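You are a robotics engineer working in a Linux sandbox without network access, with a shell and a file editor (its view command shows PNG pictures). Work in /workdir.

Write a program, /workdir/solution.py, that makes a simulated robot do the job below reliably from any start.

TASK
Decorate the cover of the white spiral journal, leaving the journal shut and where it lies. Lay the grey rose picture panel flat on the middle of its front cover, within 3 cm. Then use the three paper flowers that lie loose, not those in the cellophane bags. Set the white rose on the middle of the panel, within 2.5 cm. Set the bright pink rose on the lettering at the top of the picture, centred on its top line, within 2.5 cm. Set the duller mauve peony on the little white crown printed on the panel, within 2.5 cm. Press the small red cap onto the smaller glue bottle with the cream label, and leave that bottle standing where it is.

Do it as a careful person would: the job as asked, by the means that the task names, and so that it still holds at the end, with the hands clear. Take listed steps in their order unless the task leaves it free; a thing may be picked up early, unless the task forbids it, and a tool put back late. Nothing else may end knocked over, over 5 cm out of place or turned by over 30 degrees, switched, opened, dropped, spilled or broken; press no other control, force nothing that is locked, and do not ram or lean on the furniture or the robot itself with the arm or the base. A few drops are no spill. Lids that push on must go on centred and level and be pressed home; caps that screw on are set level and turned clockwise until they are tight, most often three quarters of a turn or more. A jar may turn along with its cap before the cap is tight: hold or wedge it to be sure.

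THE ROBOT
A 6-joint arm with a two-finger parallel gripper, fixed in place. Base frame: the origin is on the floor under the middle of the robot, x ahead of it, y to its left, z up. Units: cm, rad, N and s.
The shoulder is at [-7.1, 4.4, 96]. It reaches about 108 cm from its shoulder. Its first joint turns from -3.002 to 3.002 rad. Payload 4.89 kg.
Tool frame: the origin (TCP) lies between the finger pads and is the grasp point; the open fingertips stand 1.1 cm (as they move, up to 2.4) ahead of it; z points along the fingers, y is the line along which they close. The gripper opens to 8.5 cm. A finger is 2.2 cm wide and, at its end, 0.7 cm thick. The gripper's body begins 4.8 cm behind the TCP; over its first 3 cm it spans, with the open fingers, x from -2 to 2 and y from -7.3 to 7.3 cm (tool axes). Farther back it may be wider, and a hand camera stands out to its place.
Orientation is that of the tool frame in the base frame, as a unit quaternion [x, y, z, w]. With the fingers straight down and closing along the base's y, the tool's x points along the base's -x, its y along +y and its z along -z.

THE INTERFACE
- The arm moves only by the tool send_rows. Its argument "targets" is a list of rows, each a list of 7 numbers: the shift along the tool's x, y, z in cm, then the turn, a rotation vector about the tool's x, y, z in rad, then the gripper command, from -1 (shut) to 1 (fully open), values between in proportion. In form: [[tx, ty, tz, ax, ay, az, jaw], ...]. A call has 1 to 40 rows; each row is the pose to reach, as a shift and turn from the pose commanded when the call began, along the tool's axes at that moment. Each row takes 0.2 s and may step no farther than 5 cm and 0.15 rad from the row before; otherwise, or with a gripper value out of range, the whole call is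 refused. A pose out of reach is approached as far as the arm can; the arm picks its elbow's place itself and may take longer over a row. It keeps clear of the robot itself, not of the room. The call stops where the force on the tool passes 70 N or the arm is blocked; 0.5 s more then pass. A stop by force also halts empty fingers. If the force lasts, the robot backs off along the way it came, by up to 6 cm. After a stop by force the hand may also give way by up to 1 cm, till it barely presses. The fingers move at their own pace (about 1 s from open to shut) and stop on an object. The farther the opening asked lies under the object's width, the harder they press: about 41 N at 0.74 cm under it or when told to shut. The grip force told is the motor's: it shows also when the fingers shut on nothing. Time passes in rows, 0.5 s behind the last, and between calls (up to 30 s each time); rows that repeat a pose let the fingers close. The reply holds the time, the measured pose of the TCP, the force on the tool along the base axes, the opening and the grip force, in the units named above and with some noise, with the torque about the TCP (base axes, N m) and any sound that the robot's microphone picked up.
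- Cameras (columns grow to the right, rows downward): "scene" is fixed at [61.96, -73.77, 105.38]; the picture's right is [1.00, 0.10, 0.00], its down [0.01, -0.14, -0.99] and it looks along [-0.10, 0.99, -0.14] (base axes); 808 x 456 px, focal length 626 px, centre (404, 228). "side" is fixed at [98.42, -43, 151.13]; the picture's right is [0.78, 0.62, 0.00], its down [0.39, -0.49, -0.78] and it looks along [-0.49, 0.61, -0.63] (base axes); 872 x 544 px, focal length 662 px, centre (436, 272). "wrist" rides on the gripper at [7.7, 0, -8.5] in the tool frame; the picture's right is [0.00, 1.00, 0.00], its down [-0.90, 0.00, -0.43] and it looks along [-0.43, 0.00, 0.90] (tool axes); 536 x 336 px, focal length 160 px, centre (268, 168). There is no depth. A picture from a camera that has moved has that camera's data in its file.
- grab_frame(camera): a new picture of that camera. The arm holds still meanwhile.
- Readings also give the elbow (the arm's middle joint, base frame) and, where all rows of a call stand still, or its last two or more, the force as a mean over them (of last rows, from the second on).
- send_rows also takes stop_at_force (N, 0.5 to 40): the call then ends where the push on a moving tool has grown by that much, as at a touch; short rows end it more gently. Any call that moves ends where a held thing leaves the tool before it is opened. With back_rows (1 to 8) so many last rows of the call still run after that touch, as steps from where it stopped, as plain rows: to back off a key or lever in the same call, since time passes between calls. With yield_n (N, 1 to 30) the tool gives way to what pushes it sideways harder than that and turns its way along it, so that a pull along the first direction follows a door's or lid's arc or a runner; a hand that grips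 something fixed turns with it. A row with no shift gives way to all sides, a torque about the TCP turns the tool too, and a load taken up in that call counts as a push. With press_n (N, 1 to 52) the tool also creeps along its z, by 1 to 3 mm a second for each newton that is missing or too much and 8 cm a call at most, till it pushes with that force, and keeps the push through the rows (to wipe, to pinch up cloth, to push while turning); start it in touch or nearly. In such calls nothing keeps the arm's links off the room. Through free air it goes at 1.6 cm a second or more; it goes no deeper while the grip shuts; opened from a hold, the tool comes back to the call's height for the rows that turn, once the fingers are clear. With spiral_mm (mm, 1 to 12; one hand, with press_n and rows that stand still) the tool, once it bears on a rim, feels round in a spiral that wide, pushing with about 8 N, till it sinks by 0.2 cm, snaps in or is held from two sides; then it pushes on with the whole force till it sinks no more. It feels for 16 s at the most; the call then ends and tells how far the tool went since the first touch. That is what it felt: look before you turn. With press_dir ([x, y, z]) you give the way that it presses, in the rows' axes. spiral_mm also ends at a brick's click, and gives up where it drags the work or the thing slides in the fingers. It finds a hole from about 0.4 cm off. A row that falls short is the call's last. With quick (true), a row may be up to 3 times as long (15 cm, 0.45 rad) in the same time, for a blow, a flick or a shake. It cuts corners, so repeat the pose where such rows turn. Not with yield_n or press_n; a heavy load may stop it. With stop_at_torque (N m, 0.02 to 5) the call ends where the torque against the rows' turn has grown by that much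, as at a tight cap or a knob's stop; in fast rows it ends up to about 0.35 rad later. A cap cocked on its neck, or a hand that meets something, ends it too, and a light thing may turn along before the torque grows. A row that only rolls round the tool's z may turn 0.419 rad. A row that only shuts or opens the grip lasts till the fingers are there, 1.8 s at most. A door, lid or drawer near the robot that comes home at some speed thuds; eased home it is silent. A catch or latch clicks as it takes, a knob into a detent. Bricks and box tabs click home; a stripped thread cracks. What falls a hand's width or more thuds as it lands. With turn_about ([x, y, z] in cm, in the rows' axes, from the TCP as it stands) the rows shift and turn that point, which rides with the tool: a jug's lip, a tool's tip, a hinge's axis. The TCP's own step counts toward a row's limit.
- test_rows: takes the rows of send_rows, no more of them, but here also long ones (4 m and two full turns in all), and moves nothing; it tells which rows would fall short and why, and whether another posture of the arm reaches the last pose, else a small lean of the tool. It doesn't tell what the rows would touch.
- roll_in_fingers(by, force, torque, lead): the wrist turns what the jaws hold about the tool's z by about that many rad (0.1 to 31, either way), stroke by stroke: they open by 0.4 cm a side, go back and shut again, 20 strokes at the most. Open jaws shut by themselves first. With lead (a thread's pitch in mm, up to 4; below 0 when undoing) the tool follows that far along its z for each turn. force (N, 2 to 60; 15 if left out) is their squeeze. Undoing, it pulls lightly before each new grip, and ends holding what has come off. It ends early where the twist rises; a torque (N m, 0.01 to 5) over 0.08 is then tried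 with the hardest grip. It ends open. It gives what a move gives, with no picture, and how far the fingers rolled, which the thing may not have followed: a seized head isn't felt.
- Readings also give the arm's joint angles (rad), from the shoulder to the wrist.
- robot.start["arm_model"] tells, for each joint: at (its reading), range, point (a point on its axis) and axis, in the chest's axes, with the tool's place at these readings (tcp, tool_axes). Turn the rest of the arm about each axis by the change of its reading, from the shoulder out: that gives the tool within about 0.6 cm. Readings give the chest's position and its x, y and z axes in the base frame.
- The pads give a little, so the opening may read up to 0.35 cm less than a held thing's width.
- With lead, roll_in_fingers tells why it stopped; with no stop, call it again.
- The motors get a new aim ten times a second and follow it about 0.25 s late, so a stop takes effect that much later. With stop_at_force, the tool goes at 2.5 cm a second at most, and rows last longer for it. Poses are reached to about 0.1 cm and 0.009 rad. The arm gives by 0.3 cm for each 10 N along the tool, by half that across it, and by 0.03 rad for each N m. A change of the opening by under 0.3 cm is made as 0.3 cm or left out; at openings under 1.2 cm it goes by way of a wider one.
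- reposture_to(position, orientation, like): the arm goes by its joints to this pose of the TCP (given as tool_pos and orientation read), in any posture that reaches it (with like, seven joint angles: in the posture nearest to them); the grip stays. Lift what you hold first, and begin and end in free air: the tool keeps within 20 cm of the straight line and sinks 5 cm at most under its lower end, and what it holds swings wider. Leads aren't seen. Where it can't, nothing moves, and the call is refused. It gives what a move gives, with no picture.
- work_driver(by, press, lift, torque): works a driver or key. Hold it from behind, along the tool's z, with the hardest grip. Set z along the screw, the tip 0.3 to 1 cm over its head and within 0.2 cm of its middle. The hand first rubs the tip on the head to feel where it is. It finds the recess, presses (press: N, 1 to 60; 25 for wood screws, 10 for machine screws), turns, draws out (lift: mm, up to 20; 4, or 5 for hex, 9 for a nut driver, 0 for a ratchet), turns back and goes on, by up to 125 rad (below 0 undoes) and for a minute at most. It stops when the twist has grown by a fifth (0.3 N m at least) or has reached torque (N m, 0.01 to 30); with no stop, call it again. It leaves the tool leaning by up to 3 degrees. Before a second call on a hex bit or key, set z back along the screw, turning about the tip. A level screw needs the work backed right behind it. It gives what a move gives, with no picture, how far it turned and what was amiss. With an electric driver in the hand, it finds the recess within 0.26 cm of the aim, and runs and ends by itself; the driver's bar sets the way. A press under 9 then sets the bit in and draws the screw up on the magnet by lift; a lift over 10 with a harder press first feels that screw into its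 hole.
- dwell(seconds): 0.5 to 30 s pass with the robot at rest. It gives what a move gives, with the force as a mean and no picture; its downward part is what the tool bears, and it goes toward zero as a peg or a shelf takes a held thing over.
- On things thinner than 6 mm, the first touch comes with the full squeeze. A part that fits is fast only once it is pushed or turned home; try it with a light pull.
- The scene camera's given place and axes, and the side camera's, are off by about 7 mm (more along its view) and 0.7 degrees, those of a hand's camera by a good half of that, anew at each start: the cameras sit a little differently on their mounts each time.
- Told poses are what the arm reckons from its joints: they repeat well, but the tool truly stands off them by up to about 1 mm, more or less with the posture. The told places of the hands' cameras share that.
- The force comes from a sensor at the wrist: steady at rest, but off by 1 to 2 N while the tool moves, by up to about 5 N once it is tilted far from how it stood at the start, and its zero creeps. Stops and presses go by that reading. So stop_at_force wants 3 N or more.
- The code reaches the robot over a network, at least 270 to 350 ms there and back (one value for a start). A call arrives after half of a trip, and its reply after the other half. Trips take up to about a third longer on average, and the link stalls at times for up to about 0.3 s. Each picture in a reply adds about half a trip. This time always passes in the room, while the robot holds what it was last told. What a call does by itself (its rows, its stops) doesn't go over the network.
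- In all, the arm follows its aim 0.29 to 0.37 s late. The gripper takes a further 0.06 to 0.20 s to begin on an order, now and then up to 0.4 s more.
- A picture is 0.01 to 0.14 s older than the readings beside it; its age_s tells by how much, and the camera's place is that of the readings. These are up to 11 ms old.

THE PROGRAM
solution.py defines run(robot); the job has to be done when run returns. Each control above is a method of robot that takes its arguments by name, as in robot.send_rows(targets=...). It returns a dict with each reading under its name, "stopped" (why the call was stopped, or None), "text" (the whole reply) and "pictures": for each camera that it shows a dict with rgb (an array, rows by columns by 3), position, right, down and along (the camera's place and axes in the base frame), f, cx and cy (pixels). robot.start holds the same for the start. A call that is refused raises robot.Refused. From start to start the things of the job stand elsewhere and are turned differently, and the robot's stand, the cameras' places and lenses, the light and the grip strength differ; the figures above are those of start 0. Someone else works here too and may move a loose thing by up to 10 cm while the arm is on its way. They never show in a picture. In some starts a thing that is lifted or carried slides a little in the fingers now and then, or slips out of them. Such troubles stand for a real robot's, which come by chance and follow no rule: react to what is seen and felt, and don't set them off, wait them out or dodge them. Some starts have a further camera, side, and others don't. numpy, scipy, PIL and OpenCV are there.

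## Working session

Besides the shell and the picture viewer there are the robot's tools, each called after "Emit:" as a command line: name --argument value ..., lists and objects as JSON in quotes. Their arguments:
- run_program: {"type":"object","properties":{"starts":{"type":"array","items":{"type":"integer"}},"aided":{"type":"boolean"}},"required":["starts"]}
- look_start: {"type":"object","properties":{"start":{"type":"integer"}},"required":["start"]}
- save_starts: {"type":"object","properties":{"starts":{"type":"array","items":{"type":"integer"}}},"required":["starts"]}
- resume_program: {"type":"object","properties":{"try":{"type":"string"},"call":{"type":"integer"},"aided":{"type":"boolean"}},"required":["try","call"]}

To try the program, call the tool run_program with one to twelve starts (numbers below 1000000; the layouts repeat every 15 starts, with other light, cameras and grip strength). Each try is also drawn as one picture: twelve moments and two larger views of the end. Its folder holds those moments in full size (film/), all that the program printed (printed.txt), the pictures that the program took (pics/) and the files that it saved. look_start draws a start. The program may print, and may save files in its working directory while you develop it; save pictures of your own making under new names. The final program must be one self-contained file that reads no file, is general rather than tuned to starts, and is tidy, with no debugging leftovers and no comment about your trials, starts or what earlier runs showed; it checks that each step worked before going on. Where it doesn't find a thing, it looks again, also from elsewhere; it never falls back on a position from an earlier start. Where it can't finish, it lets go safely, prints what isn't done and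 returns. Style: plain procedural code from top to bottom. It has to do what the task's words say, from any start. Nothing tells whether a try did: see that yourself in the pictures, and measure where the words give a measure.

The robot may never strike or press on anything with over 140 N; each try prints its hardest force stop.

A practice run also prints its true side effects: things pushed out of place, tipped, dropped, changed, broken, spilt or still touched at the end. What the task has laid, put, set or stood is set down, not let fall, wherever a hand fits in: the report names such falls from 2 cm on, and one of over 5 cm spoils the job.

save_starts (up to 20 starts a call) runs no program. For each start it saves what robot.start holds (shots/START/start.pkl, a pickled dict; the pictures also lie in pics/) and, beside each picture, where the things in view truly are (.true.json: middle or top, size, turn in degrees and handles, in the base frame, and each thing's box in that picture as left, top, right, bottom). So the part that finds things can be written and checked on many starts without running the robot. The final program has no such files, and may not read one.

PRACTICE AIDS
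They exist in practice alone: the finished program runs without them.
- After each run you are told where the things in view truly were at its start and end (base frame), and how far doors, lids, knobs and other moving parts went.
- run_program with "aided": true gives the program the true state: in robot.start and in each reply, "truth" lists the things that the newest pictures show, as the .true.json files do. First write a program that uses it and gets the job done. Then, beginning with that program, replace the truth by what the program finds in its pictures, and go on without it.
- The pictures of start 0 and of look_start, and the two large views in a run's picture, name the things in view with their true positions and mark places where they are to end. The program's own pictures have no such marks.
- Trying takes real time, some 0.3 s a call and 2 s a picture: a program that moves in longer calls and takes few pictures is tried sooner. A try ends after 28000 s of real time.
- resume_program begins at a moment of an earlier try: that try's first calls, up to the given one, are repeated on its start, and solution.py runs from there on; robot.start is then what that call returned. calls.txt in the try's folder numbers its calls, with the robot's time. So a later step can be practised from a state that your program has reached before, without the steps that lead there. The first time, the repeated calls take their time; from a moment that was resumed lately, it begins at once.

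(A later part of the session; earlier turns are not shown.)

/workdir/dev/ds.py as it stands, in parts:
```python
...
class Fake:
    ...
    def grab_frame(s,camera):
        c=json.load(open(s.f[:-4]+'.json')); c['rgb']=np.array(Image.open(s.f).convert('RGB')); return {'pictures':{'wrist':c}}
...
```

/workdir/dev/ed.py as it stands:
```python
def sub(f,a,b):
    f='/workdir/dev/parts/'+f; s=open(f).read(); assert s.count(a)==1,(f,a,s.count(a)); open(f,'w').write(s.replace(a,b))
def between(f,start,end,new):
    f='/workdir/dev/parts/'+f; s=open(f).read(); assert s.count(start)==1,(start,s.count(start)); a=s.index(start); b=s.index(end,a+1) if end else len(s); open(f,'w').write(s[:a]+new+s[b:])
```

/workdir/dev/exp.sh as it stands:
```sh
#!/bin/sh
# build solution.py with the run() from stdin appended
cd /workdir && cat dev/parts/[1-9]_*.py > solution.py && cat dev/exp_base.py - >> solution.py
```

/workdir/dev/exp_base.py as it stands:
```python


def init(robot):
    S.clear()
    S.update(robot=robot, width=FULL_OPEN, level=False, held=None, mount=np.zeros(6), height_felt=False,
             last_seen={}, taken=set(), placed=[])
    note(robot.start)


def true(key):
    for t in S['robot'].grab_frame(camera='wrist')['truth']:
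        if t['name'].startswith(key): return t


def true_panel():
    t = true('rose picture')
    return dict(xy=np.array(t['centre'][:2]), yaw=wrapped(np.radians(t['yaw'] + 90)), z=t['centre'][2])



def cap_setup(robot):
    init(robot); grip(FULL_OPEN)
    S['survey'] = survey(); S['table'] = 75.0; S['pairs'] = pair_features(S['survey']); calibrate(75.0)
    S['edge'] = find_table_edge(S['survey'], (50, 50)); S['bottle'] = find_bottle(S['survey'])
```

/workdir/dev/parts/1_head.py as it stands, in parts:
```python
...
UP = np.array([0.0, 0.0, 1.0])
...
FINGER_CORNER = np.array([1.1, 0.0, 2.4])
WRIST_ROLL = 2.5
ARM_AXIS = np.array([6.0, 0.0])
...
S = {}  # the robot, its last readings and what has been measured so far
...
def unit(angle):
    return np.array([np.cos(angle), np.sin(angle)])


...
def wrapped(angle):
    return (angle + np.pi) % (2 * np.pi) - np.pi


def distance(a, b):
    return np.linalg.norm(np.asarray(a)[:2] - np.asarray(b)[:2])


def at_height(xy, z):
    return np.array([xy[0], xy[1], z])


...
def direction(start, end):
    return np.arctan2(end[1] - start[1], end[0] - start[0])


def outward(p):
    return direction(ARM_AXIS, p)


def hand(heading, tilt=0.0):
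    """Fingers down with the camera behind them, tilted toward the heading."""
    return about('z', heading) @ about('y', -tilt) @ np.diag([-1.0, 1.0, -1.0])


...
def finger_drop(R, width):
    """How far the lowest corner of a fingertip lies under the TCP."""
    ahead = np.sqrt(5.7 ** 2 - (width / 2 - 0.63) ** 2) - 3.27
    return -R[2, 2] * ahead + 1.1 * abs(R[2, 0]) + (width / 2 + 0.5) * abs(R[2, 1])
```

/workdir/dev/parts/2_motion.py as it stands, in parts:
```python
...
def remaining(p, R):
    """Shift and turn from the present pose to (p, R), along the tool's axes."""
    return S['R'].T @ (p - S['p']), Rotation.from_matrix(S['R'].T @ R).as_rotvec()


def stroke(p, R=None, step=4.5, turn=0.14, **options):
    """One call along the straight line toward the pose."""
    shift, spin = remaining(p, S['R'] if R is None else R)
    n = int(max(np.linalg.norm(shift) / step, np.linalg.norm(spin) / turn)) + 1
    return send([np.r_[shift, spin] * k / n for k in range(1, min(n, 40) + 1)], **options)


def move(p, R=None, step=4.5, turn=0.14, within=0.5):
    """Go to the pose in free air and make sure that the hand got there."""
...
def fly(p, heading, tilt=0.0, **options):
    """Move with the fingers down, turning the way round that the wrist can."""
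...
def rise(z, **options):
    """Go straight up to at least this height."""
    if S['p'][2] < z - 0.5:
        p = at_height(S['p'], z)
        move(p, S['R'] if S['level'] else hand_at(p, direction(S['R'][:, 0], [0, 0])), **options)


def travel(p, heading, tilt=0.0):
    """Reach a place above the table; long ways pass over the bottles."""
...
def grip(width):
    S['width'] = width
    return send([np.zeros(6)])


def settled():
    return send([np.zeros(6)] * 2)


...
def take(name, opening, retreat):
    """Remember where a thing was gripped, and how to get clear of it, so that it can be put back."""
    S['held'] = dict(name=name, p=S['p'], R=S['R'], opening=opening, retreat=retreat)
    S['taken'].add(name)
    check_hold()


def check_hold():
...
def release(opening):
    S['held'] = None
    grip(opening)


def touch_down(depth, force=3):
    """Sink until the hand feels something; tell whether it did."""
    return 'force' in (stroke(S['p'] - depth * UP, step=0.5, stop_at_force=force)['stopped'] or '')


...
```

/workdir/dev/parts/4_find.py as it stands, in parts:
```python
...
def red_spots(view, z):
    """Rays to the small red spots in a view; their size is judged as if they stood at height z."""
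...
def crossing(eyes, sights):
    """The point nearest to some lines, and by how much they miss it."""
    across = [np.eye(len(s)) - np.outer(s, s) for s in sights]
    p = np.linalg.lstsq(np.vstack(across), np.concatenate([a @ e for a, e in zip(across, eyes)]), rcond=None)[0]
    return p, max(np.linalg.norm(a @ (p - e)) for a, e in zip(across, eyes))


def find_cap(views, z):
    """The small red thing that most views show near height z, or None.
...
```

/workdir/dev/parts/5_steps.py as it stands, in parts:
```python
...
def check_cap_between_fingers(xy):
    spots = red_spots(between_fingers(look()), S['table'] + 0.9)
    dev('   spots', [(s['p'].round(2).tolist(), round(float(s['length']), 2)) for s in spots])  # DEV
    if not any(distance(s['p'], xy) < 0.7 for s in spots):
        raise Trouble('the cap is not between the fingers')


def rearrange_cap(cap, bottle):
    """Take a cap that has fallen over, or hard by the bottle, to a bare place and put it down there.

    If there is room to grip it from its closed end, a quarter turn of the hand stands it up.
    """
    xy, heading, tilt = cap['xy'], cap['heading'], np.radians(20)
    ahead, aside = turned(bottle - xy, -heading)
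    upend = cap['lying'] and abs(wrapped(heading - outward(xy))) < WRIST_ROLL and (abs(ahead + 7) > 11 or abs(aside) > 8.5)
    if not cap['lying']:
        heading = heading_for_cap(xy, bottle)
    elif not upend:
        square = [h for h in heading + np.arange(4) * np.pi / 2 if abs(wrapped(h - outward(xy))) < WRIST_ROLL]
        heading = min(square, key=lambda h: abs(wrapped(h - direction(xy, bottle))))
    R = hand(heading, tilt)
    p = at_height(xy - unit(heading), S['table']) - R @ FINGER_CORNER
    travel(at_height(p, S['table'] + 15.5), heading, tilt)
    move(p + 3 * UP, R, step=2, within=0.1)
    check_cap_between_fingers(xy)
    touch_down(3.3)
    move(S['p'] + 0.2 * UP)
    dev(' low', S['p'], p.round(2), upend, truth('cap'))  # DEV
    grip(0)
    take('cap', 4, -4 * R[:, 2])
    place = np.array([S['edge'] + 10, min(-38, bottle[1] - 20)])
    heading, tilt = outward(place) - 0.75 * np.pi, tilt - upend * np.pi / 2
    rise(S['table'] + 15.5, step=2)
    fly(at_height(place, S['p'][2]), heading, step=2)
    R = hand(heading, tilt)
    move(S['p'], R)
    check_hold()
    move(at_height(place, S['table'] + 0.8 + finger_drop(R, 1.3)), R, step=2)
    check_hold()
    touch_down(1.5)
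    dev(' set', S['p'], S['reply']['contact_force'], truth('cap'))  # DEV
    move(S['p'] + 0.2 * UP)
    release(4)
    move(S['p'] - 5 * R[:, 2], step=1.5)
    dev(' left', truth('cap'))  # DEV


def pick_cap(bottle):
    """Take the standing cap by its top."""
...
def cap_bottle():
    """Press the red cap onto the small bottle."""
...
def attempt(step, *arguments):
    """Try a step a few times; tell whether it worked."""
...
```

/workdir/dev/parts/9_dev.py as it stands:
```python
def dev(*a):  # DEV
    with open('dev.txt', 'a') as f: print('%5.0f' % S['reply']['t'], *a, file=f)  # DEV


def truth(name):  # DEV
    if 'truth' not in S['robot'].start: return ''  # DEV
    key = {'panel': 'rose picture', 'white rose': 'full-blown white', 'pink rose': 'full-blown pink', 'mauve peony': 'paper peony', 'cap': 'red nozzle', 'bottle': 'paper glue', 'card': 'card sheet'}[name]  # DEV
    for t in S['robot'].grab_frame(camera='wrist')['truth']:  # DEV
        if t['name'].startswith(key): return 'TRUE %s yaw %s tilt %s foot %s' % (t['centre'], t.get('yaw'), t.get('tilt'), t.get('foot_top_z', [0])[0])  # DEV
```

View /workdir/runs/037_start2/film.png

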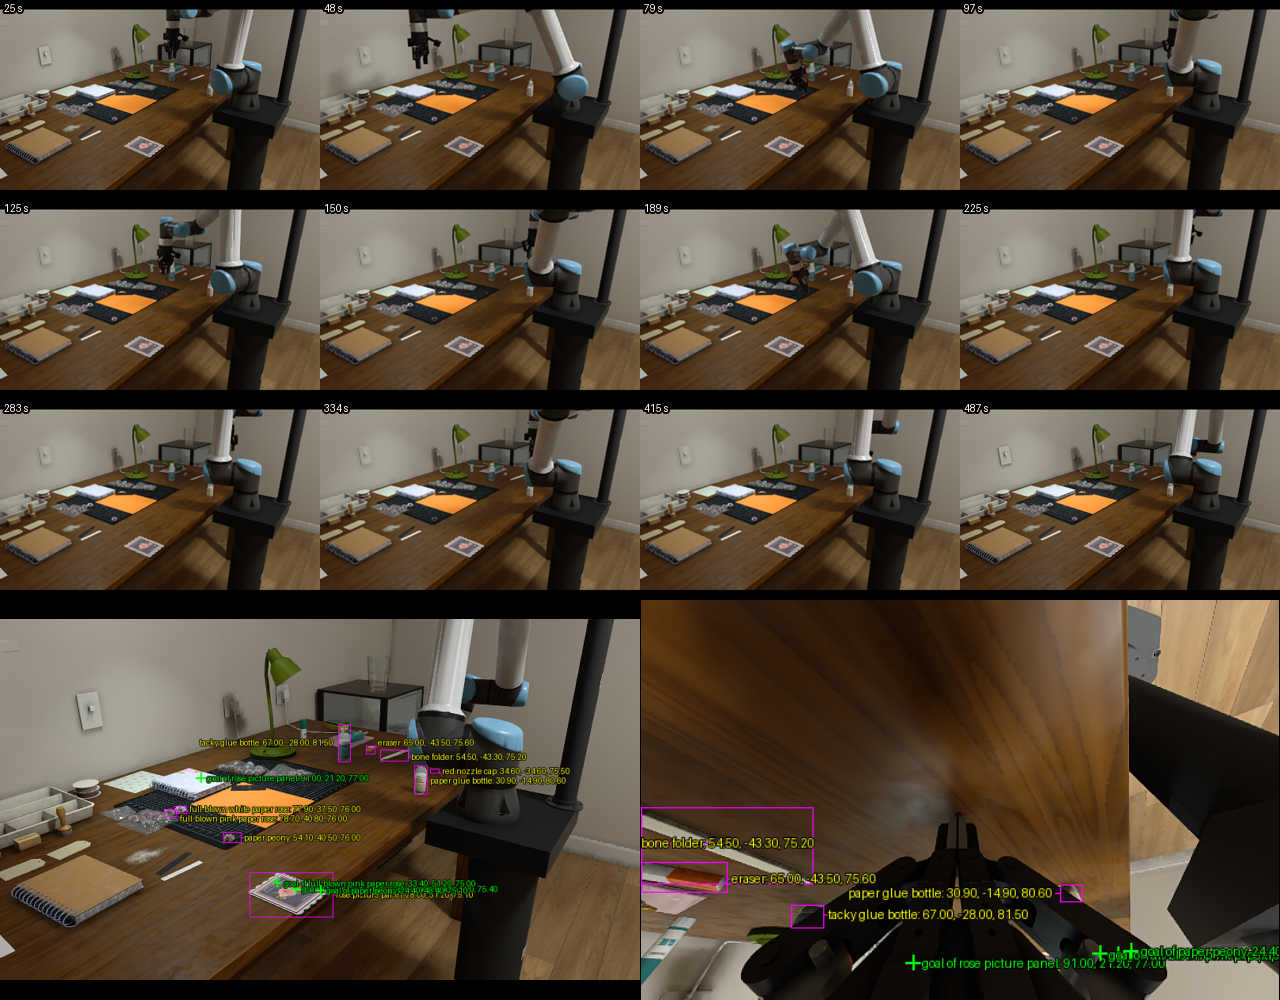

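```bash
cd /workdir/dev && python3 - <<'E'
from ed import *
sub('5_steps.py',"cap['heading'], np.radians(20)","cap['heading'], np.radians(14)")
sub('5_steps.py',"p = at_height(xy - unit(heading), S['table'])","p = at_height(xy + 0.1 * unit(heading), S['table'])")
sub('5_steps.py',"""    touch_down(3.3)
    move(S['p'] + 0.2 * UP)
    dev(' low', S['p'], p.round(2), upend, truth('cap'))  # DEV
    grip(0)
""","""    touch_down(3.3)
    move(S['p'] + 0.2 * UP)
    dev(' low', S['p'], p.round(2), upend, S['reply']['contact_force'], truth('cap'))  # DEV
    grip(1.8)
    dev(' low', S['p'], S['reply']['gripper_width'], S['reply']['contact_force'], truth('cap'))  # DEV
    grip(0.8)
    dev(' low', S['p'], S['reply']['gripper_width'], S['reply']['contact_force'], truth('cap'))  # DEV
""")
sub('5_steps.py',"[S['edge'] + 10, min(-38","[S['edge'] + 9, min(-40")
sub('5_steps.py',"    dev(' set', S['p'],","    dev(' set', S['p'], S['reply']['joint_angles'] if 'joint_angles' in S['reply'] else S['reply']['text'][-400:],")
E
sh exp.sh <<'E'
def run(robot):
    cap_setup(robot)
    try: cap_bottle()
    except Trouble as t: print(t)
E
```

```text
(no output)
```

Emit:
resume_program --try "035_start2" --call 15 --aided true

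```text
start 2: the program ran to its end; ended at 108 s after 48 calls; force stops 0; side effects: none; picture: runs/038_start2/film.png
truly, at the start (base frame, cm): rose picture panel middle [28.0, 51.2, 75.1], turned -90.0 degrees; front of the white journal top [91.0, 21.2, 77.0], turned -90.0 degrees; full-blown white paper rose middle [77.9, 37.5, 76.0], turned -90.0 degrees; full-blown pink paper rose middle [78.7, 40.8, 76.0], turned -90.0 degrees; back of the picture panel, along its top edge top [33.4, 51.2, 75.0], turned 90.0 degrees; paper peony middle [54.1, 40.5, 76.0], turned -90.0 degrees; lower right corner of the picture panel top [24.4, 48.4, 75.1], turned -90.0 degrees; paper glue bottle middle [30.9, -14.9, 80.6], turned -172.0 degrees; white card offcut middle [52.5, 58.0, 75.0], its own corners [[52.2, 63.0, 75.0], [51.5, 53.1, 75.0], [52.9, 53.0, 75.0], [53.6, 62.9, 75.0]], 100% lying open
truly, at the end (base frame, cm): rose picture panel middle [28.0, 51.2, 75.1], turned -90.0 degrees; front of the white journal top [91.0, 21.2, 77.0], turned -90.0 degrees; full-blown white paper rose middle [77.9, 37.5, 76.0], turned -90.0 degrees; full-blown pink paper rose middle [78.7, 40.8, 76.0], turned -90.0 degrees; back of the picture panel, along its top edge top [33.4, 51.2, 75.0], turned 90.0 degrees; paper peony middle [54.1, 40.5, 76.0], turned -90.0 degrees; lower right corner of the picture panel top [24.4, 48.4, 75.1], turned -90.0 degrees; paper glue bottle middle [30.9, -14.9, 80.6], turned -172.0 degrees; red nozzle cap middle [51.8, 3.0, 75.6], turned -37.0 degrees; ivory paper rosebud middle [65.6, -2.6, 75.7], turned -12.0 degrees; small pale pink paper rose middle [67.8, -2.2, 75.9], turned -120.0 degrees; small pale pink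 paper rose middle [66.6, -5.1, 75.9], turned 89.0 degrees; small pale pink paper rose middle [69.6, -1.2, 76.4], turned 119.0 degrees; pale pink paper rosebud middle [68.9, -4.2, 75.8], turned 155.0 degrees; small ivory paper rose middle [71.3, -0.4, 75.8], turned 30.0 degrees; medium pale pink paper rose middle [71.0, -3.4, 76.0], turned -117.0 degrees
truly, parts that move: white journal cover turns from 0 (shut) to 180 (open) degrees: -0 at the start, -0 to -0 on the way, -0 at the end; first chipboard page of the white journal turns from 0 (shut) to 180 (open) degrees: -0 at the start, -0 to -0 on the way, -0 at the end; second chipboard page of the white journal turns from 0 (shut) to 180 (open) degrees: -0 at the start, -0 to -0 on the way, -0 at the end; third chipboard page of the white journal turns from 0 (shut) to 180 (open) degrees: -0 at the start, -0 to -0 on the way, -0 at the end; fourth chipboard page of the white journal turns from 0 (shut) to 180 (open) degrees: -0 at the start, -0 to -0 on the way, -0 at the end; fifth chipboard page of the white journal turns from 0 (shut) to 180 (open) degrees: -0 at the start, -0 to -0 on the way, -0 at the end; sixth chipboard page of the white journal turns from 0 (shut) to 180 (open) degrees: -0 at the start, -0 to -0 on the way, -0 at the end; seventh chipboard page of the white journal turns from 0 (shut) to 180 (open) degrees: -0 at the start, -0 to -0 on the way, -0 at the end
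the cap is not in the fingers
```

```bash
cd /workdir/runs; cut -c1-220 038_start2/dev.txt | tail -n +6 | head -70
```

```text
   73   cap [([52.7, 3.3], 3.4, [-0.8, -3.0]), ([52.6, 3.4], 3.3, [-0.9, -3.2])]
   73  cap at {'xy': array([52.74167787,  3.39314675]), 'z': np.float64(75.4441914462109), 'lying': np.True_, 'heading': np.float64(-1.8342724742876642)} TRUE [52.9, 3.6, 75.6] yaw -14.0 tilt 96 foot 74.6
   80    spots [([52.93, 3.5, 75.9], 3.25)]
   84  low [52.63  2.82 77.88] [52.59  2.83 77.59] True [-0.2, -0.3, 0.0] TRUE [52.9, 3.6, 75.6] yaw -14.0 tilt 96 foot 74.6
   86  low [52.64  2.83 77.89] 1.81 [0.4, -0.3, 0.2] TRUE [52.9, 3.6, 75.6] yaw -14.0 tilt 96 foot 74.6
   89  low [52.64  2.83 77.89] 1.37 [0.0, -0.1, 0.0] TRUE [52.9, 3.6, 75.7] yaw -15.0 tilt 97 foot 74.6
   94    hold cap [52.64  2.83 77.89] 1.37 16.0 TRUE [52.9, 3.6, 75.7] yaw -15.0 tilt 97 foot 74.6
   97 STOP [52.61  2.87 90.49] 0.65 0.2 stopped in row 7: the held thing left the tool; the commanded pose is now the measured one
  107    LOST cap [52.61  2.87 90.47] 0.51 0.1 TRUE [51.8, 3.0, 75.6] yaw -37.0 tilt 96 foot 74.6
```

```bash
cd /workdir/dev && grep -n send_rows ../runs/038_start2/calls.txt | tail -16 | tr '\n' ' '; sh exp.sh <<'E'
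def run(robot):
    init(robot); S['table']=75; S['width']=0.8
    for k in range(8):
        stroke(S['p']+0.4*UP); robot.dwell(seconds=1); r=settled(); t=true('red nozzle')
        print(S['p'], r['gripper_width'], r['grip_force'], t['centre'], t['yaw'], t['tilt'])
    S['R']
E
```

```text
42:42 79.7 s send_rows 44:44 82.7 s send_rows 45:45 83.9 s send_rows 47:47 86.1 s send_rows 49:49 88.8 s send_rows 51:51 90.8 s send_rows 52:52 92.2 s send_rows 53:53 93.7 s send_rows 55:55 96.7 s send_rows 56:56 98.2 s send_rows 57:57 99.8 s send_rows 58:58 101.2 s send_rows 59:59 103.1 s send_rows 60:60 104.5 s send_rows 61:61 106.0 s send_rows 62:62 107.4 s send_rows 
```

Emit:
resume_program --try "038_start2" --call 53 --aided true

```text
start 2: the program ran to its end; ended at 134 s after 32 calls; force stops 0; side effects: paper glue/cap is still touched; picture: runs/039_start2/film.png
truly, at the start (base frame, cm): rose picture panel middle [28.0, 51.2, 75.1], turned -90.0 degrees; front of the white journal top [91.0, 21.2, 77.0], turned -90.0 degrees; full-blown white paper rose middle [77.9, 37.5, 76.0], turned -90.0 degrees; full-blown pink paper rose middle [78.7, 40.8, 76.0], turned -90.0 degrees; back of the picture panel, along its top edge top [33.4, 51.2, 75.0], turned 90.0 degrees; paper peony middle [54.1, 40.5, 76.0], turned -90.0 degrees; lower right corner of the picture panel top [24.4, 48.4, 75.1], turned -90.0 degrees; paper glue bottle middle [30.9, -14.9, 80.6], turned -172.0 degrees; white card offcut middle [52.5, 58.0, 75.0], its own corners [[52.2, 63.0, 75.0], [51.5, 53.1, 75.0], [52.9, 53.0, 75.0], [53.6, 62.9, 75.0]], 100% lying open
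truly, at the end (base frame, cm): rose picture panel middle [28.0, 51.2, 75.1], turned -90.0 degrees; front of the white journal top [91.0, 21.2, 77.0], turned -90.0 degrees; full-blown white paper rose middle [77.9, 37.5, 76.0], turned -90.0 degrees; full-blown pink paper rose middle [78.7, 40.8, 76.0], turned -90.0 degrees; back of the picture panel, along its top edge top [33.4, 51.2, 75.0], turned 90.0 degrees; paper peony middle [54.1, 40.5, 76.0], turned -90.0 degrees; lower right corner of the picture panel top [24.4, 48.4, 75.1], turned -90.0 degrees; paper glue bottle middle [30.9, -14.9, 80.6], turned -172.0 degrees; red nozzle cap middle [52.9, 3.6, 78.8], turned -15.0 degrees; ivory paper rosebud middle [65.6, -2.6, 75.7], turned -12.0 degrees; small pale pink paper rose middle [67.8, -2.2, 75.9], turned -120.0 degrees; small pale pink paper rose middle [66.6, -5.1, 75.9], turned 89.0 degrees; small pale pink paper rose middle [69.6, -1.2, 76.4], turned 119.0 degrees; pale pink paper rosebud middle [68.9, -4.2, 75.8], turned 155.0 degrees; small ivory paper rose middle [71.3, -0.4, 75.8], turned 30.0 degrees; medium pale pink paper rose middle [71.0, -3.4, 76.0], turned -117.0 degrees
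truly, parts that move: white journal cover turns from 0 (shut) to 180 (open) degrees: -0 at the start, -0 to -0 on the way, -0 at the end; first chipboard page of the white journal turns from 0 (shut) to 180 (open) degrees: -0 at the start, -0 to -0 on the way, -0 at the end; second chipboard page of the white journal turns from 0 (shut) to 180 (open) degrees: -0 at the start, -0 to -0 on the way, -0 at the end; third chipboard page of the white journal turns from 0 (shut) to 180 (open) degrees: -0 at the start, -0 to -0 on the way, -0 at the end; fourth chipboard page of the white journal turns from 0 (shut) to 180 (open) degrees: -0 at the start, -0 to -0 on the way, -0 at the end; fifth chipboard page of the white journal turns from 0 (shut) to 180 (open) degrees: -0 at the start, -0 to -0 on the way, -0 at the end; sixth chipboard page of the white journal turns from 0 (shut) to 180 (open) degrees: -0 at the start, -0 to -0 on the way, -0 at the end; seventh chipboard page of the white journal turns from 0 (shut) to 180 (open) degrees: -0 at the start, -0 to -0 on the way, -0 at the end
[52.62  2.85 78.27] 1.37 15.9 [52.9, 3.6, 76.1] -15.0 97
[52.64  2.82 78.69] 1.37 16.1 [52.9, 3.6, 76.5] -15.0 97
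[52.64  2.84 79.1 ] 1.37 16.1 [52.9, 3.6, 76.9] -15.0 97
[52.6   2.82 79.48] 1.37 15.8 [52.9, 3.6, 77.3] -15.0 97
[52.61  2.83 79.89] 1.37 15.8 [52.9, 3.6, 77.7] -15.0 97
[52.63  2.83 80.27] 1.37 16.0 [52.9, 3.6, 78.0] -15.0 97
[52.61  2.85 80.65] 1.37 15.5 [52.9, 3.6, 78.4] -15.0 97
[52.61  2.83 81.06] 1.37 15.6 [52.9, 3.6, 78.8] -15.0 97
```

```bash
cd /workdir/dev && sh exp.sh <<'E'
def run(robot):
    cap_setup(robot)
    print(attempt(cap_bottle))
E
```

```text
(no output)
```

Emit:
resume_program --try "035_start2" --call 15 --aided true

```text
start 2: the program ran to its end; ended at 554 s after 284 calls; force stops 0; side effects: paper glue/cap on the floor; picture: runs/040_start2/film.png
truly, at the start (base frame, cm): rose picture panel middle [28.0, 51.2, 75.1], turned -90.0 degrees; front of the white journal top [91.0, 21.2, 77.0], turned -90.0 degrees; full-blown white paper rose middle [77.9, 37.5, 76.0], turned -90.0 degrees; full-blown pink paper rose middle [78.7, 40.8, 76.0], turned -90.0 degrees; back of the picture panel, along its top edge top [33.4, 51.2, 75.0], turned 90.0 degrees; paper peony middle [54.1, 40.5, 76.0], turned -90.0 degrees; lower right corner of the picture panel top [24.4, 48.4, 75.1], turned -90.0 degrees; paper glue bottle middle [30.9, -14.9, 80.6], turned -172.0 degrees; white card offcut middle [52.5, 58.0, 75.0], its own corners [[52.2, 63.0, 75.0], [51.5, 53.1, 75.0], [52.9, 53.0, 75.0], [53.6, 62.9, 75.0]], 100% lying open
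truly, at the end (base frame, cm): rose picture panel middle [28.0, 51.2, 75.1], turned -90.0 degrees; front of the white journal top [91.0, 21.2, 77.0], turned -90.0 degrees; full-blown white paper rose middle [77.9, 37.5, 76.0], turned -90.0 degrees; full-blown pink paper rose middle [78.7, 40.8, 76.0], turned -90.0 degrees; back of the picture panel, along its top edge top [33.4, 51.2, 75.0], turned 90.0 degrees; paper peony middle [54.1, 40.5, 76.0], turned -90.0 degrees; lower right corner of the picture panel top [24.4, 48.4, 75.1], turned -90.0 degrees; paper glue bottle middle [30.9, -14.9, 80.6], turned -172.0 degrees; felt ink dauber middle [91.0, 63.0, 78.6], turned -90.0 degrees; empty cellophane bag middle [90.4, 47.8, 75.4]; small pale pink paper rose middle [83.2, 48.5, 75.7], turned 15.0 degrees; large deep pink paper rose middle [80.3, 48.3, 75.9], turned 96.0 degrees; medium deep pink paper rose middle [82.3, 45.1, 76.0], turned -59.0 degrees; wood block stamp middle [91.0, 72.0, 76.2], turned -92.0 degrees; drawer tray middle [106.0, 67.0, 76.7], turned -90.0 degrees; bag of deep pink roses middle [79.2, 47.4, 75.8]
truly, parts that move: white journal cover turns from 0 (shut) to 180 (open) degrees: -0 at the start, -0 to -0 on the way, -0 at the end; first chipboard page of the white journal turns from 0 (shut) to 180 (open) degrees: -0 at the start, -0 to -0 on the way, -0 at the end; second chipboard page of the white journal turns from 0 (shut) to 180 (open) degrees: -0 at the start, -0 to -0 on the way, -0 at the end; third chipboard page of the white journal turns from 0 (shut) to 180 (open) degrees: -0 at the start, -0 to -0 on the way, -0 at the end; fourth chipboard page of the white journal turns from 0 (shut) to 180 (open) degrees: -0 at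 the start, -0 to -0 on the way, -0 at the end; fifth chipboard page of the white journal turns from 0 (shut) to 180 (open) degrees: -0 at the start, -0 to -0 on the way, -0 at the end; sixth chipboard page of the white journal turns from 0 (shut) to 180 (open) degrees: -0 at the start, -0 to -0 on the way, -0 at the end; seventh chipboard page of the white journal turns from 0 (shut) to 180 (open) degrees: -0 at the start, -0 to -0 on the way, -0 at the end
Trouble: the cap is not in the fingers
Trouble: the hand cannot reach [99.5 75.8 94. ]
Trouble: the hand cannot reach [99.2 75.6 94. ]
Trouble: the hand cannot reach [99.4 75.7 94. ]
Trouble: the hand cannot reach [99.3 75.6 94. ]
Trouble: the hand cannot reach [99.2 75.6 94. ]
Trouble: the hand cannot reach [99.2 75.5 94. ]
False
```

```bash
cd /workdir/runs; cut -c1-330 040_start2/dev.txt | tail -n +6 | grep -v -E "cap \[|spots|bottle 0" | sed 's/np.float64//g; s/array//g' | head -70
```

```text
   72  cap at {'xy': ([52.73444606,  3.40810814]), 'z': (75.45633215075866), 'lying': np.True_, 'heading': (-1.8466249574681521)} TRUE [52.9, 3.6, 75.6] yaw -14.0 tilt 96 foot 74.6
   84  low [52.64  2.83 77.86] [52.57  2.84 77.59] True [0.1, 0.2, 0.1] TRUE [52.9, 3.6, 75.6] yaw -14.0 tilt 96 foot 74.6
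   86  low [52.64  2.83 77.86] 1.81 [-0.3, 0.2, -0.2] TRUE [52.9, 3.6, 75.6] yaw -14.0 tilt 96 foot 74.6
   89  low [52.65  2.83 77.86] 1.37 [0.0, -0.1, -0.2] TRUE [52.9, 3.6, 75.7] yaw -12.0 tilt 97 foot 74.6
  102 STOP [ 33.28 -37.53  90.28] 0.65 0.0 stopped in row 23: the held thing left the tool; the commanded pose is now the measured one
  112 TROUBLE the cap is not in the fingers
  152  capped None None TRUE [30.9, -14.9, 80.6] yaw -172.0 tilt 0 foot 75.0
  201 TROUBLE the hand cannot reach [99.5 75.8 94. ]
  219  capped None None TRUE [30.9, -14.9, 80.6] yaw -172.0 tilt 0 foot 75.0
  271 TROUBLE the hand cannot reach [99.2 75.6 94. ]
  289  capped None None TRUE [30.9, -14.9, 80.6] yaw -172.0 tilt 0 foot 75.0
  343 TROUBLE the hand cannot reach [99.4 75.7 94. ]
  361  capped None None TRUE [30.9, -14.9, 80.6] yaw -172.0 tilt 0 foot 75.0
  413 TROUBLE the hand cannot reach [99.3 75.6 94. ]
  431  capped None None TRUE [30.9, -14.9, 80.6] yaw -172.0 tilt 0 foot 75.0
  484 TROUBLE the hand cannot reach [99.2 75.6 94. ]
  501  capped None None TRUE [30.9, -14.9, 80.6] yaw -172.0 tilt 0 foot 75.0
  554 TROUBLE the hand cannot reach [99.2 75.5 94. ]
```

```bash
cd /workdir/dev && python3 - <<'E'
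from ed import *
between('5_steps.py',"def rearrange_cap(","def pick_cap(",'''def rearrange_cap(cap, bottle):
    """Bring a cap that has fallen over, or hard by the bottle, low over the table to a bare place.

    If there is room to grip it with the camera over its closed end, a quarter turn of the hand stands it up.
    """
    xy, tilt, room = cap['xy'], np.radians(16), distance(cap['xy'], bottle)
    square = [h for h in cap['heading'] + np.arange(4) * np.pi / 2 if abs(wrapped(h - outward(xy))) < WRIST_ROLL]
    upend = cap['lying'] and cap['heading'] in square and room > 16
    heading = min(square, key=lambda h: abs(wrapped(h - (cap['heading'] if upend else direction(xy, bottle)))))
    R = hand(heading, tilt)
    p = at_height(xy + 0.2 * unit(heading), S['table']) - R @ FINGER_CORNER
    travel(at_height(p, S['table'] + 15.5), heading, tilt)
    move(p + 3 * UP, R, step=2, within=0.1)
    check_cap_between_fingers(xy)
    touch_down(3.3)
    move(S['p'] + 0.2 * UP)
    grip(1.8)
    grip(0.8)
    take('cap', 4, -4 * R[:, 2])
    aside = xy[1] - bottle[1]
    place = np.array([S['edge'] + 13, bottle[1] + np.copysign(max(abs(aside), 18), aside), S['p'][2] + 0.6])
    heading = outward(place) + np.clip(wrapped(heading - cap['heading'] - 0.4), -WRIST_ROLL, WRIST_ROLL)
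    move(S['p'] + 0.6 * UP)
    move(np.array([S['p'][0], *place[1:]]), step=1.5)
    fly(place, heading, tilt, step=1.5)
    check_hold()
    move(place, hand(heading, tilt - upend * np.pi / 2))
    check_hold()
    touch_down(2.2)
    dev(' set', S['p'], S['reply']['contact_force'], finger_drop(S['R'], 1.3), truth('cap'))  # DEV
    move(S['p'] + 0.2 * UP)
    release(4)
    move(S['p'] - 5 * S['R'][:, 2], step=1.5)
    dev(' left', truth('cap'))  # DEV


''')
between('2_motion.py',"def travel(","def grip(",'''def travel(p, heading, tilt=0.0):
    """Reach a place above the table; long ways pass over the bottles."""
    safe, far = S['table'] + 19, distance(p, S['p']) > 4
    rise(safe if far else min(safe, p[2]))
    if far and p[2] < safe - 0.5:
        fly(at_height(p, safe), heading, tilt)
    fly(p, heading, tilt)


''')
between('4_find.py',"def find_cap(","def bottle_likeness",'''def find_cap(views, z):
    """The small red thing within reach that most views show near height z, or None.

    From steeply above it looks long only if it lies on its side; its heading then points to its open end.
    """
    spots = [s for v in views for s in red_spots(v, z) if s['p'][0] > S['edge'] and distance(s['p'], ARM_AXIS) < 90]
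    groups = [[t for t in spots if distance(s['p'], t['p']) < 1.5] for s in spots]
    dev('  cap', [(s['p'][:2].round(1).tolist(), round(float(s['length']), 1), (s['wide_end'] * 100).round(1).tolist()) for s in spots][:8])  # DEV
    for group in sorted(groups, key=lambda group: sum(s['sight'][2] for s in group)):
        length, taper = (np.mean([s[key] for s in group], 0) for key in ('length', 'wide_end'))
        if len(group) > 1 and (length < 3 or np.linalg.norm(taper) > 0.012):
            p = crossing([s['eye'] for s in group], [s['sight'] for s in group])[0]
            return dict(xy=p[:2], z=p[2], lying=length > 2.55, heading=direction([0, 0], taper))
    return None


''')
E
sh exp.sh <<'E'
def run(robot):
    cap_setup(robot)
    print(attempt(cap_bottle))
E
```

```text
(no output)
```

Emit:
resume_program --try "035_start2" --call 15 --aided true

```text
start 2: the program ran to its end; ended at 782 s after 482 calls; force stops 0; side effects: none; picture: runs/041_start2/film.png
truly, at the start (base frame, cm): rose picture panel middle [28.0, 51.2, 75.1], turned -90.0 degrees; front of the white journal top [91.0, 21.2, 77.0], turned -90.0 degrees; full-blown white paper rose middle [77.9, 37.5, 76.0], turned -90.0 degrees; full-blown pink paper rose middle [78.7, 40.8, 76.0], turned -90.0 degrees; back of the picture panel, along its top edge top [33.4, 51.2, 75.0], turned 90.0 degrees; paper peony middle [54.1, 40.5, 76.0], turned -90.0 degrees; lower right corner of the picture panel top [24.4, 48.4, 75.1], turned -90.0 degrees; paper glue bottle middle [30.9, -14.9, 80.6], turned -172.0 degrees; white card offcut middle [52.5, 58.0, 75.0], its own corners [[52.2, 63.0, 75.0], [51.5, 53.1, 75.0], [52.9, 53.0, 75.0], [53.6, 62.9, 75.0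]], 100% lying open
truly, at the end (base frame, cm): rose picture panel middle [28.0, 51.2, 75.1], turned -90.0 degrees; front of the white journal top [91.0, 21.2, 77.0], turned -90.0 degrees; full-blown white paper rose middle [77.9, 37.5, 76.0], turned -90.0 degrees; full-blown pink paper rose middle [78.7, 40.8, 76.0], turned -90.0 degrees; back of the picture panel, along its top edge top [33.4, 51.2, 75.0], turned 90.0 degrees; paper peony middle [54.1, 40.5, 76.0], turned -90.0 degrees; lower right corner of the picture panel top [24.4, 48.4, 75.1], turned -90.0 degrees; paper glue bottle middle [30.9, -14.9, 80.6], turned -172.0 degrees; red nozzle cap middle [32.0, -1.8, 76.4], turned 93.0 degrees; gold stud middle [60.1, -12.9, 75.4], turned -90.0 degrees; ivory paper rosebud middle [65.6, -2.6, 75.7], turned -12.0 degrees; small pale pink paper rose middle [66.6, -5.1, 75.9], turned 89.0 degrees; small pale pink paper rose middle [67.8, -2.2, 75.9], turned -120.0 degrees; pale pink paper rosebud middle [68.9, -4.2, 75.8], turned 155.0 degrees; small pale pink paper rose middle [69.6, -1.2, 76.4], turned 119.0 degrees; small pale pink paper rose middle [70.0, -6.2, 75.9], turned 96.0 degrees
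truly, parts that move: white journal cover turns from 0 (shut) to 180 (open) degrees: -0 at the start, -0 to -0 on the way, -0 at the end; first chipboard page of the white journal turns from 0 (shut) to 180 (open) degrees: -0 at the start, -0 to -0 on the way, -0 at the end; second chipboard page of the white journal turns from 0 (shut) to 180 (open) degrees: -0 at the start, -0 to -0 on the way, -0 at the end; third chipboard page of the white journal turns from 0 (shut) to 180 (open) degrees: -0 at the start, -0 to -0 on the way, -0 at the end; fourth chipboard page of the white journal turns from 0 (shut) to 180 (open) degrees: -0 at the start, -0 to -0 on the way, -0 at the end; fifth chipboard page of the white journal turns from 0 (shut) to 180 (open) degrees: -0 at the start, -0 to -0 on the way, -0 at the end; sixth chipboard page of the white journal turns from 0 (shut) to 180 (open) degrees: -0 at the start, -0 to -0 on the way, -0 at the end; seventh chipboard page of the white journal turns from 0 (shut) to 180 (open) degrees: -0 at the start, -0 to -0 on the way, -0 at the end
Trouble: the hand cannot reach [36.1  3.4 78.5]
Trouble: the cap is not in the fingers
Trouble: the cap is not in the fingers
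Trouble: the hand cannot reach [32.  -1.8 77.8]
Trouble: the hand cannot reach [31.9 -1.8 77.8]
Trouble: the hand cannot reach [32.  -1.8 77.8]
Trouble: the hand cannot reach [32.  -1.9 77.8]
False
```

```bash
cd /workdir/runs; cat > ../dev/show.sh <<'E'
#!/bin/sh
cat /workdir/runs/$1/dev.txt | sed 's/np.float64//g; s/array//g; s/\([0-9]\.[0-9][0-9]\)[0-9]*/\1/g' | grep -v -E "${2:-cap \[|spots|bottle 0| cal | edge }" | cut -c1-190
E
sh ../dev/show.sh 041_start2 | head -70
```

```text
   72  cap at {'xy': ([52.75 ,  3.38]), 'z': (75.41), 'lying': np.True_, 'heading': (-1.82)} TRUE [52.9, 3.6, 75.6] yaw -14.0 tilt 96 foot 74.6
  101 TROUBLE the hand cannot reach [36.1  3.4 78.5]
  109 STOP [43.92  3.18 93.72] 0.68 0.1 stopped in row 4: the held thing left the tool; the commanded pose is now the measured one
  135  capped None None TRUE [30.9, -14.9, 80.6] yaw -172.0 tilt 0 foot 75.0
  188  cap at {'xy': ([42.67, 26.30]), 'z': (75.08), 'lying': np.True_, 'heading': (-1.94)} TRUE [42.8, 26.5, 75.4] yaw 155.0 tilt 96 foot 74.4
  226  set [36.08 26.3  77.67] [0.5, -0.1, 0.5] 2.64 TRUE [36.2, 25.8, 75.4] yaw -75.0 tilt 96 foot 74.4
  231  left TRUE [36.2, 25.8, 75.4] yaw -74.0 tilt 96 foot 74.4
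  249  cap at {'xy': ([36.48 , 25.93]), 'z': (75.06), 'lying': np.True_, 'heading': (0.36)} TRUE [36.2, 25.8, 75.4] yaw -74.0 tilt 96 foot 74.4
  286  set [36.11 25.95 77.79] [3.0, -0.2, 0.5] 1.73 TRUE [34.0, 25.3, 78.7] yaw -42.0 tilt 7 foot 77.1
  291  left TRUE [35.6, 26.4, 75.4] yaw -18.0 tilt 96 foot 74.4
  308  cap at {'xy': ([35.50, 26.23 ]), 'z': (75.06), 'lying': np.True_, 'heading': (-1.93)} TRUE [35.6, 26.4, 75.4] yaw -18.0 tilt 96 foot 74.4
  332 STOP [35.99 26.24 78.31] 0.87 0.0 stopped in row 13: the held thing left the tool; the commanded pose is now the measured one
  343 TROUBLE the cap is not in the fingers
  389  capped None TRUE [33.3, 23.9, 75.4] yaw 28.0 tilt 96 foot 74.4 TRUE [30.9, -14.9, 80.6] yaw -172.0 tilt 0 foot 75.0
  406  cap at {'xy': ([33.36, 23.77]), 'z': (75.07), 'lying': np.True_, 'heading': (-1.13)} TRUE [33.3, 23.9, 75.4] yaw 28.0 tilt 96 foot 74.4
  446  set [36.11 23.78 77.86] [2.7, 0.3, 0.4] 1.74 TRUE [34.0, 23.2, 78.6] yaw 75.0 tilt 7 foot 77.0
  452  left TRUE [36.4, 24.3, 75.4] yaw -128.0 tilt 96 foot 74.7
  469  cap at {'xy': ([36.20, 24.15]), 'z': (75.05), 'lying': np.True_, 'heading': (-2.27)} TRUE [36.4, 24.3, 75.4] yaw -128.0 tilt 96 foot 74.7
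  508  set [36.1  24.17 77.68] [0.1, 0.1, 1.2] 2.64 TRUE [36.3, 23.6, 75.4] yaw 13.0 tilt 96 foot 74.7
  513  left TRUE [36.3, 23.6, 75.4] yaw 21.0 tilt 96 foot 74.7
  531  cap at {'xy': ([36.53, 23.73]), 'z': (75.20), 'lying': np.True_, 'heading': (0.40)} TRUE [36.3, 23.6, 75.4] yaw 21.0 tilt 96 foot 74.7
  568  set [36.13 23.69 77.87] [2.7, 0.5, 0.0] 1.73 TRUE [33.8, 23.2, 78.7] yaw -165.0 tilt 12 foot 77.1
  573  left TRUE [34.3, 23.3, 76.4] yaw -165.0 tilt 0 foot 75.0
  590  cap at {'xy': ([34.29, 23.35  ]), 'z': (75.35), 'lying': np.False_, 'heading': (-1.79)} TRUE [34.3, 23.3, 76.4] yaw -165.0 tilt 0 foot 75.0
  610 STOP [31.75 -4.89 93.67] 0.0 21.8 stopped in row 20: the held thing left the tool; the commanded pose is now the measured one
  612 TROUBLE the cap is not in the fingers
  628  capped None TRUE [32.0, -1.8, 76.4] yaw 93.0 tilt 0 foot 75.0 TRUE [30.9, -14.9, 80.6] yaw -172.0 tilt 0 foot 75.0
  644  cap at {'xy': ([31.95, -1.83]), 'z': (75.26), 'lying': np.False_, 'heading': (2.16)} TRUE [32.0, -1.8, 76.4] yaw 93.0 tilt 0 foot 75.0
  654 TROUBLE the hand cannot reach [32.  -1.8 77.8]
  672  capped None TRUE [32.0, -1.8, 76.4] yaw 93.0 tilt 0 foot 75.0 TRUE [30.9, -14.9, 80.6] yaw -172.0 tilt 0 foot 75.0
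  688  cap at {'xy': ([31.94, -1.83]), 'z': (75.26), 'lying': np.False_, 'heading': (2.12)} TRUE [32.0, -1.8, 76.4] yaw 93.0 tilt 0 foot 75.0
  698 TROUBLE the hand cannot reach [31.9 -1.8 77.8]
  714  capped None TRUE [32.0, -1.8, 76.4] yaw 93.0 tilt 0 foot 75.0 TRUE [30.9, -14.9, 80.6] yaw -172.0 tilt 0 foot 75.0
  730  cap at {'xy': ([31.95, -1.83]), 'z': (75.23), 'lying': np.False_, 'heading': (2.12)} TRUE [32.0, -1.8, 76.4] yaw 93.0 tilt 0 foot 75.0
  739 TROUBLE the hand cannot reach [32.  -1.8 77.8]
  756  capped None TRUE [32.0, -1.8, 76.4] yaw 93.0 tilt 0 foot 75.0 TRUE [30.9, -14.9, 80.6] yaw -172.0 tilt 0 foot 75.0
  772  cap at {'xy': ([31.97, -1.85]), 'z': (75.20), 'lying': np.False_, 'heading': (2.27)} TRUE [32.0, -1.8, 76.4] yaw 93.0 tilt 0 foot 75.0
  782 TROUBLE the hand cannot reach [32.  -1.9 77.8]
```

```bash
cd /workdir/runs; awk '$2>262 && $2<293' 041_start2/calls.txt | tr '\n' ';'; ls 041_start2/film
```

```text
154 262.3 s send_rows;155 263.9 s send_rows;156 265.4 s send_rows;157 266.8 s send_rows;158 267.2 s grab_frame;159 268.6 s send_rows;160 269.9 s send_rows;161 271.1 s send_rows;162 272.7 s send_rows;163 274.1 s send_rows;164 275.5 s send_rows;165 275.9 s grab_frame;166 279.4 s send_rows;167 280.9 s send_rows;168 282.4 s send_rows;169 283.8 s send_rows;170 284.1 s grab_frame;171 285.8 s send_rows;172 286.2 s grab_frame;173 287.6 s send_rows;174 289.2 s send_rows;175 291.1 s send_rows;176 291.4 s grab_frame;00_25s.png
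01_55s.png
02_85s.png
03_123s.png
04_158s.png
05_198s.png
06_249s.png
07_311s.png
08_385s.png
09_527s.png
10_653s.png
11_782s.png
```

```bash
cd /workdir/dev && sh exp.sh <<'E'
def run(robot):
    init(robot); S['table']=75; S['width']=0.8
    print(robot.start['text'][-600:])
    for k in range(9):
        stroke(S['p']-0.15*UP); r=settled()
        print(S['p'], r['contact_force'], r['moment'])
        if r['contact_force'][2]>15: break
    print(true('red nozzle'))
    robot.grab_frame(camera='scene')
E
```

```text
(no output)
```

Emit:
resume_program --try "041_start2" --call 169 --aided true

```text
start 2: the program ran to its end; ended at 306 s after 20 calls; force stops 0; side effects: cutting mat is still touched; picture: runs/042_start2/film.png
truly, at the start (base frame, cm): rose picture panel middle [28.0, 51.2, 75.1], turned -90.0 degrees; front of the white journal top [91.0, 21.2, 77.0], turned -90.0 degrees; full-blown white paper rose middle [77.9, 37.5, 76.0], turned -90.0 degrees; full-blown pink paper rose middle [78.7, 40.8, 76.0], turned -90.0 degrees; back of the picture panel, along its top edge top [33.4, 51.2, 75.0], turned 90.0 degrees; paper peony middle [54.1, 40.5, 76.0], turned -90.0 degrees; lower right corner of the picture panel top [24.4, 48.4, 75.1], turned -90.0 degrees; paper glue bottle middle [30.9, -14.9, 80.6], turned -172.0 degrees; white card offcut middle [52.5, 58.0, 75.0], its own corners [[52.2, 63.0, 75.0], [51.5, 53.1, 75.0], [52.9, 53.0, 75.0], [53.6, 62.9, 75.0]], 100% lying open
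truly, at the end (base frame, cm): rose picture panel middle [28.0, 51.2, 75.1], turned -90.0 degrees; front of the white journal top [91.0, 21.2, 77.0], turned -90.0 degrees; full-blown white paper rose middle [77.9, 37.5, 76.0], turned -90.0 degrees; full-blown pink paper rose middle [78.7, 40.8, 76.0], turned -90.0 degrees; back of the picture panel, along its top edge top [33.4, 51.2, 75.0], turned 90.0 degrees; paper peony middle [54.1, 40.5, 76.0], turned -90.0 degrees; lower right corner of the picture panel top [24.4, 48.4, 75.1], turned -90.0 degrees; paper glue bottle middle [30.9, -14.9, 80.6], turned -172.0 degrees; large cream paper rose middle [76.0, 44.5, 76.1], turned -33.0 degrees; black card offcut middle [56.5, 57.0, 75.0], its own corners [[54.5, 62.1, 75.0], [56.8, 51.5, 75.0], [58.5, 51.9, 75.0], [56.3, 62.5, 75.0]], 100% lying open; large cream paper rose middle [77.3, 48.4, 75.9], turned -106.0 degrees; white card offcut middle [52.5, 58.0, 75.0], its own corners [[52.2, 63.0, 75.0], [51.5, 53.1, 75.0], [52.9, 53.0, 75.0], [53.6, 62.9, 75.0]], 100% lying open; large deep pink paper rose middle [79.3, 44.8, 76.1], turned -90.0 degrees; bag of deep pink roses middle [79.2, 47.4, 75.8]; large deep pink paper rose middle [80.3, 48.3, 75.9], turned 96.0 degrees; card sheet middle [65.9, 21.1, 75.2], its own corners [[51.7, 31.8, 75.2], [52.2, 9.8, 75.2], [80.2, 10.4, 75.2], [79.7, 32.4, 75.2]], 100% lying open
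truly, parts that move: white journal cover turns from 0 (shut) to 180 (open) degrees: -0 at the start, -0 to -0 on the way, -0 at the end; first chipboard page of the white journal turns from 0 (shut) to 180 (open) degrees: -0 at the start, -0 to -0 on the way, -0 at the end; second chipboard page of the white journal turns from 0 (shut) to 180 (open) degrees: -0 at the start, -0 to -0 on the way, -0 at the end; third chipboard page of the white journal turns from 0 (shut) to 180 (open) degrees: -0 at the start, -0 to -0 on the way, -0 at the end; fourth chipboard page of the white journal turns from 0 (shut) to 180 (open) degrees: -0 at the start, -0 to -0 on the way, -0 at the end; fifth chipboard page of the white journal turns from 0 (shut) to 180 (open) degrees: -0 at the start, -0 to -0 on the way, -0 at the end; sixth chipboard page of the white journal turns from 0 (shut) to 180 (open) degrees: -0 at the start, -0 to -0 on the way, -0 at the end; seventh chipboard page of the white journal turns from 0 (shut) to 180 (open) degrees: -0 at the start, -0 to -0 on the way, -0 at the end
t: 280.6
tool_pos: [60.62, 41.51, 78.76]
orientation: [0.343, 0.726, 0.184, -0.566]
contact_force: [3.2, -0.6, -0.7]
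mean force: [3.13, -0.49, -0.78]
moment: [-0.02, 0.04, 0.29]
gripper_width: 0.76
grip_force: 0.1
joint angles: [0.168, 1.075, 0.0, 1.073, 1.047, 0.703, 0.496]
elbow: [42.8, 6.9, 116.2]
joints allow a turn about the tool's z of: [2.443, -3.491]
chest position: [-0.01, 0.01, 96.0]
chest axes: [[1.0, 0.0, 0.0], [0.0, 1.0, 0.0], [0.0, 0.0, 1.0]]
[60.61 41.53 78.58] [3.1, -0.7, -0.7] [-0.03, 0.03, 0.29]
[60.61 41.53 78.51] [3.4, -1.0, -0.1] [-0.07, -0.01, 0.31]
[60.62 41.51 78.3 ] [3.1, -1.1, -0.5] [-0.02, 0.03, 0.26]
[60.64 41.53 78.19] [3.4, -1.1, -0.5] [-0.01, 0.04, 0.29]
[60.61 41.52 78.02] [3.1, -0.3, 0.2] [-0.07, -0.02, 0.35]
[60.62 41.52 77.94] [2.9, -0.3, 1.7] [-0.14, -0.11, 0.34]
[60.61 41.53 77.82] [1.7, -0.1, 4.0] [-0.27, -0.29, 0.27]
[60.61 41.57 77.73] [1.5, -0.2, 5.5] [-0.38, -0.39, 0.26]
[60.61 41.59 77.65] [0.8, -0.3, 7.4] [-0.47, -0.48, 0.2]
None
```

```bash
cd /workdir/dev && sh exp.sh <<'E'
def run(robot):
    init(robot); S['table']=75; grip(1.3)
    fly(np.array([50,30,100.]),0)
    for y in (35,20,10,3,-8,-20,-33):
        out=[]
        for x in (34,36,38,40,42,44):
            p=np.array([x,y,77.0]); h=outward(p)-0.4
            rows=[]
            for q,R in ((p+18*UP,hand(h)),(p+1.4*UP,hand(h,np.radians(28))),(p+1.4*UP,hand(h,np.radians(-20))),(p,hand(h,np.radians(-68.5)))):
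                rows.append([float(v) for v in (*np.r_[remaining(q,R)],-0.7)])
            r=robot.test_rows(targets=rows); out.append(r['text'][:110] if (y,x) in ((3,34),(35,44)) else 'short' in r['text'] and 'ok' or r['text'][:12])
        print(y,out)
E
```

```text
(no output)
```

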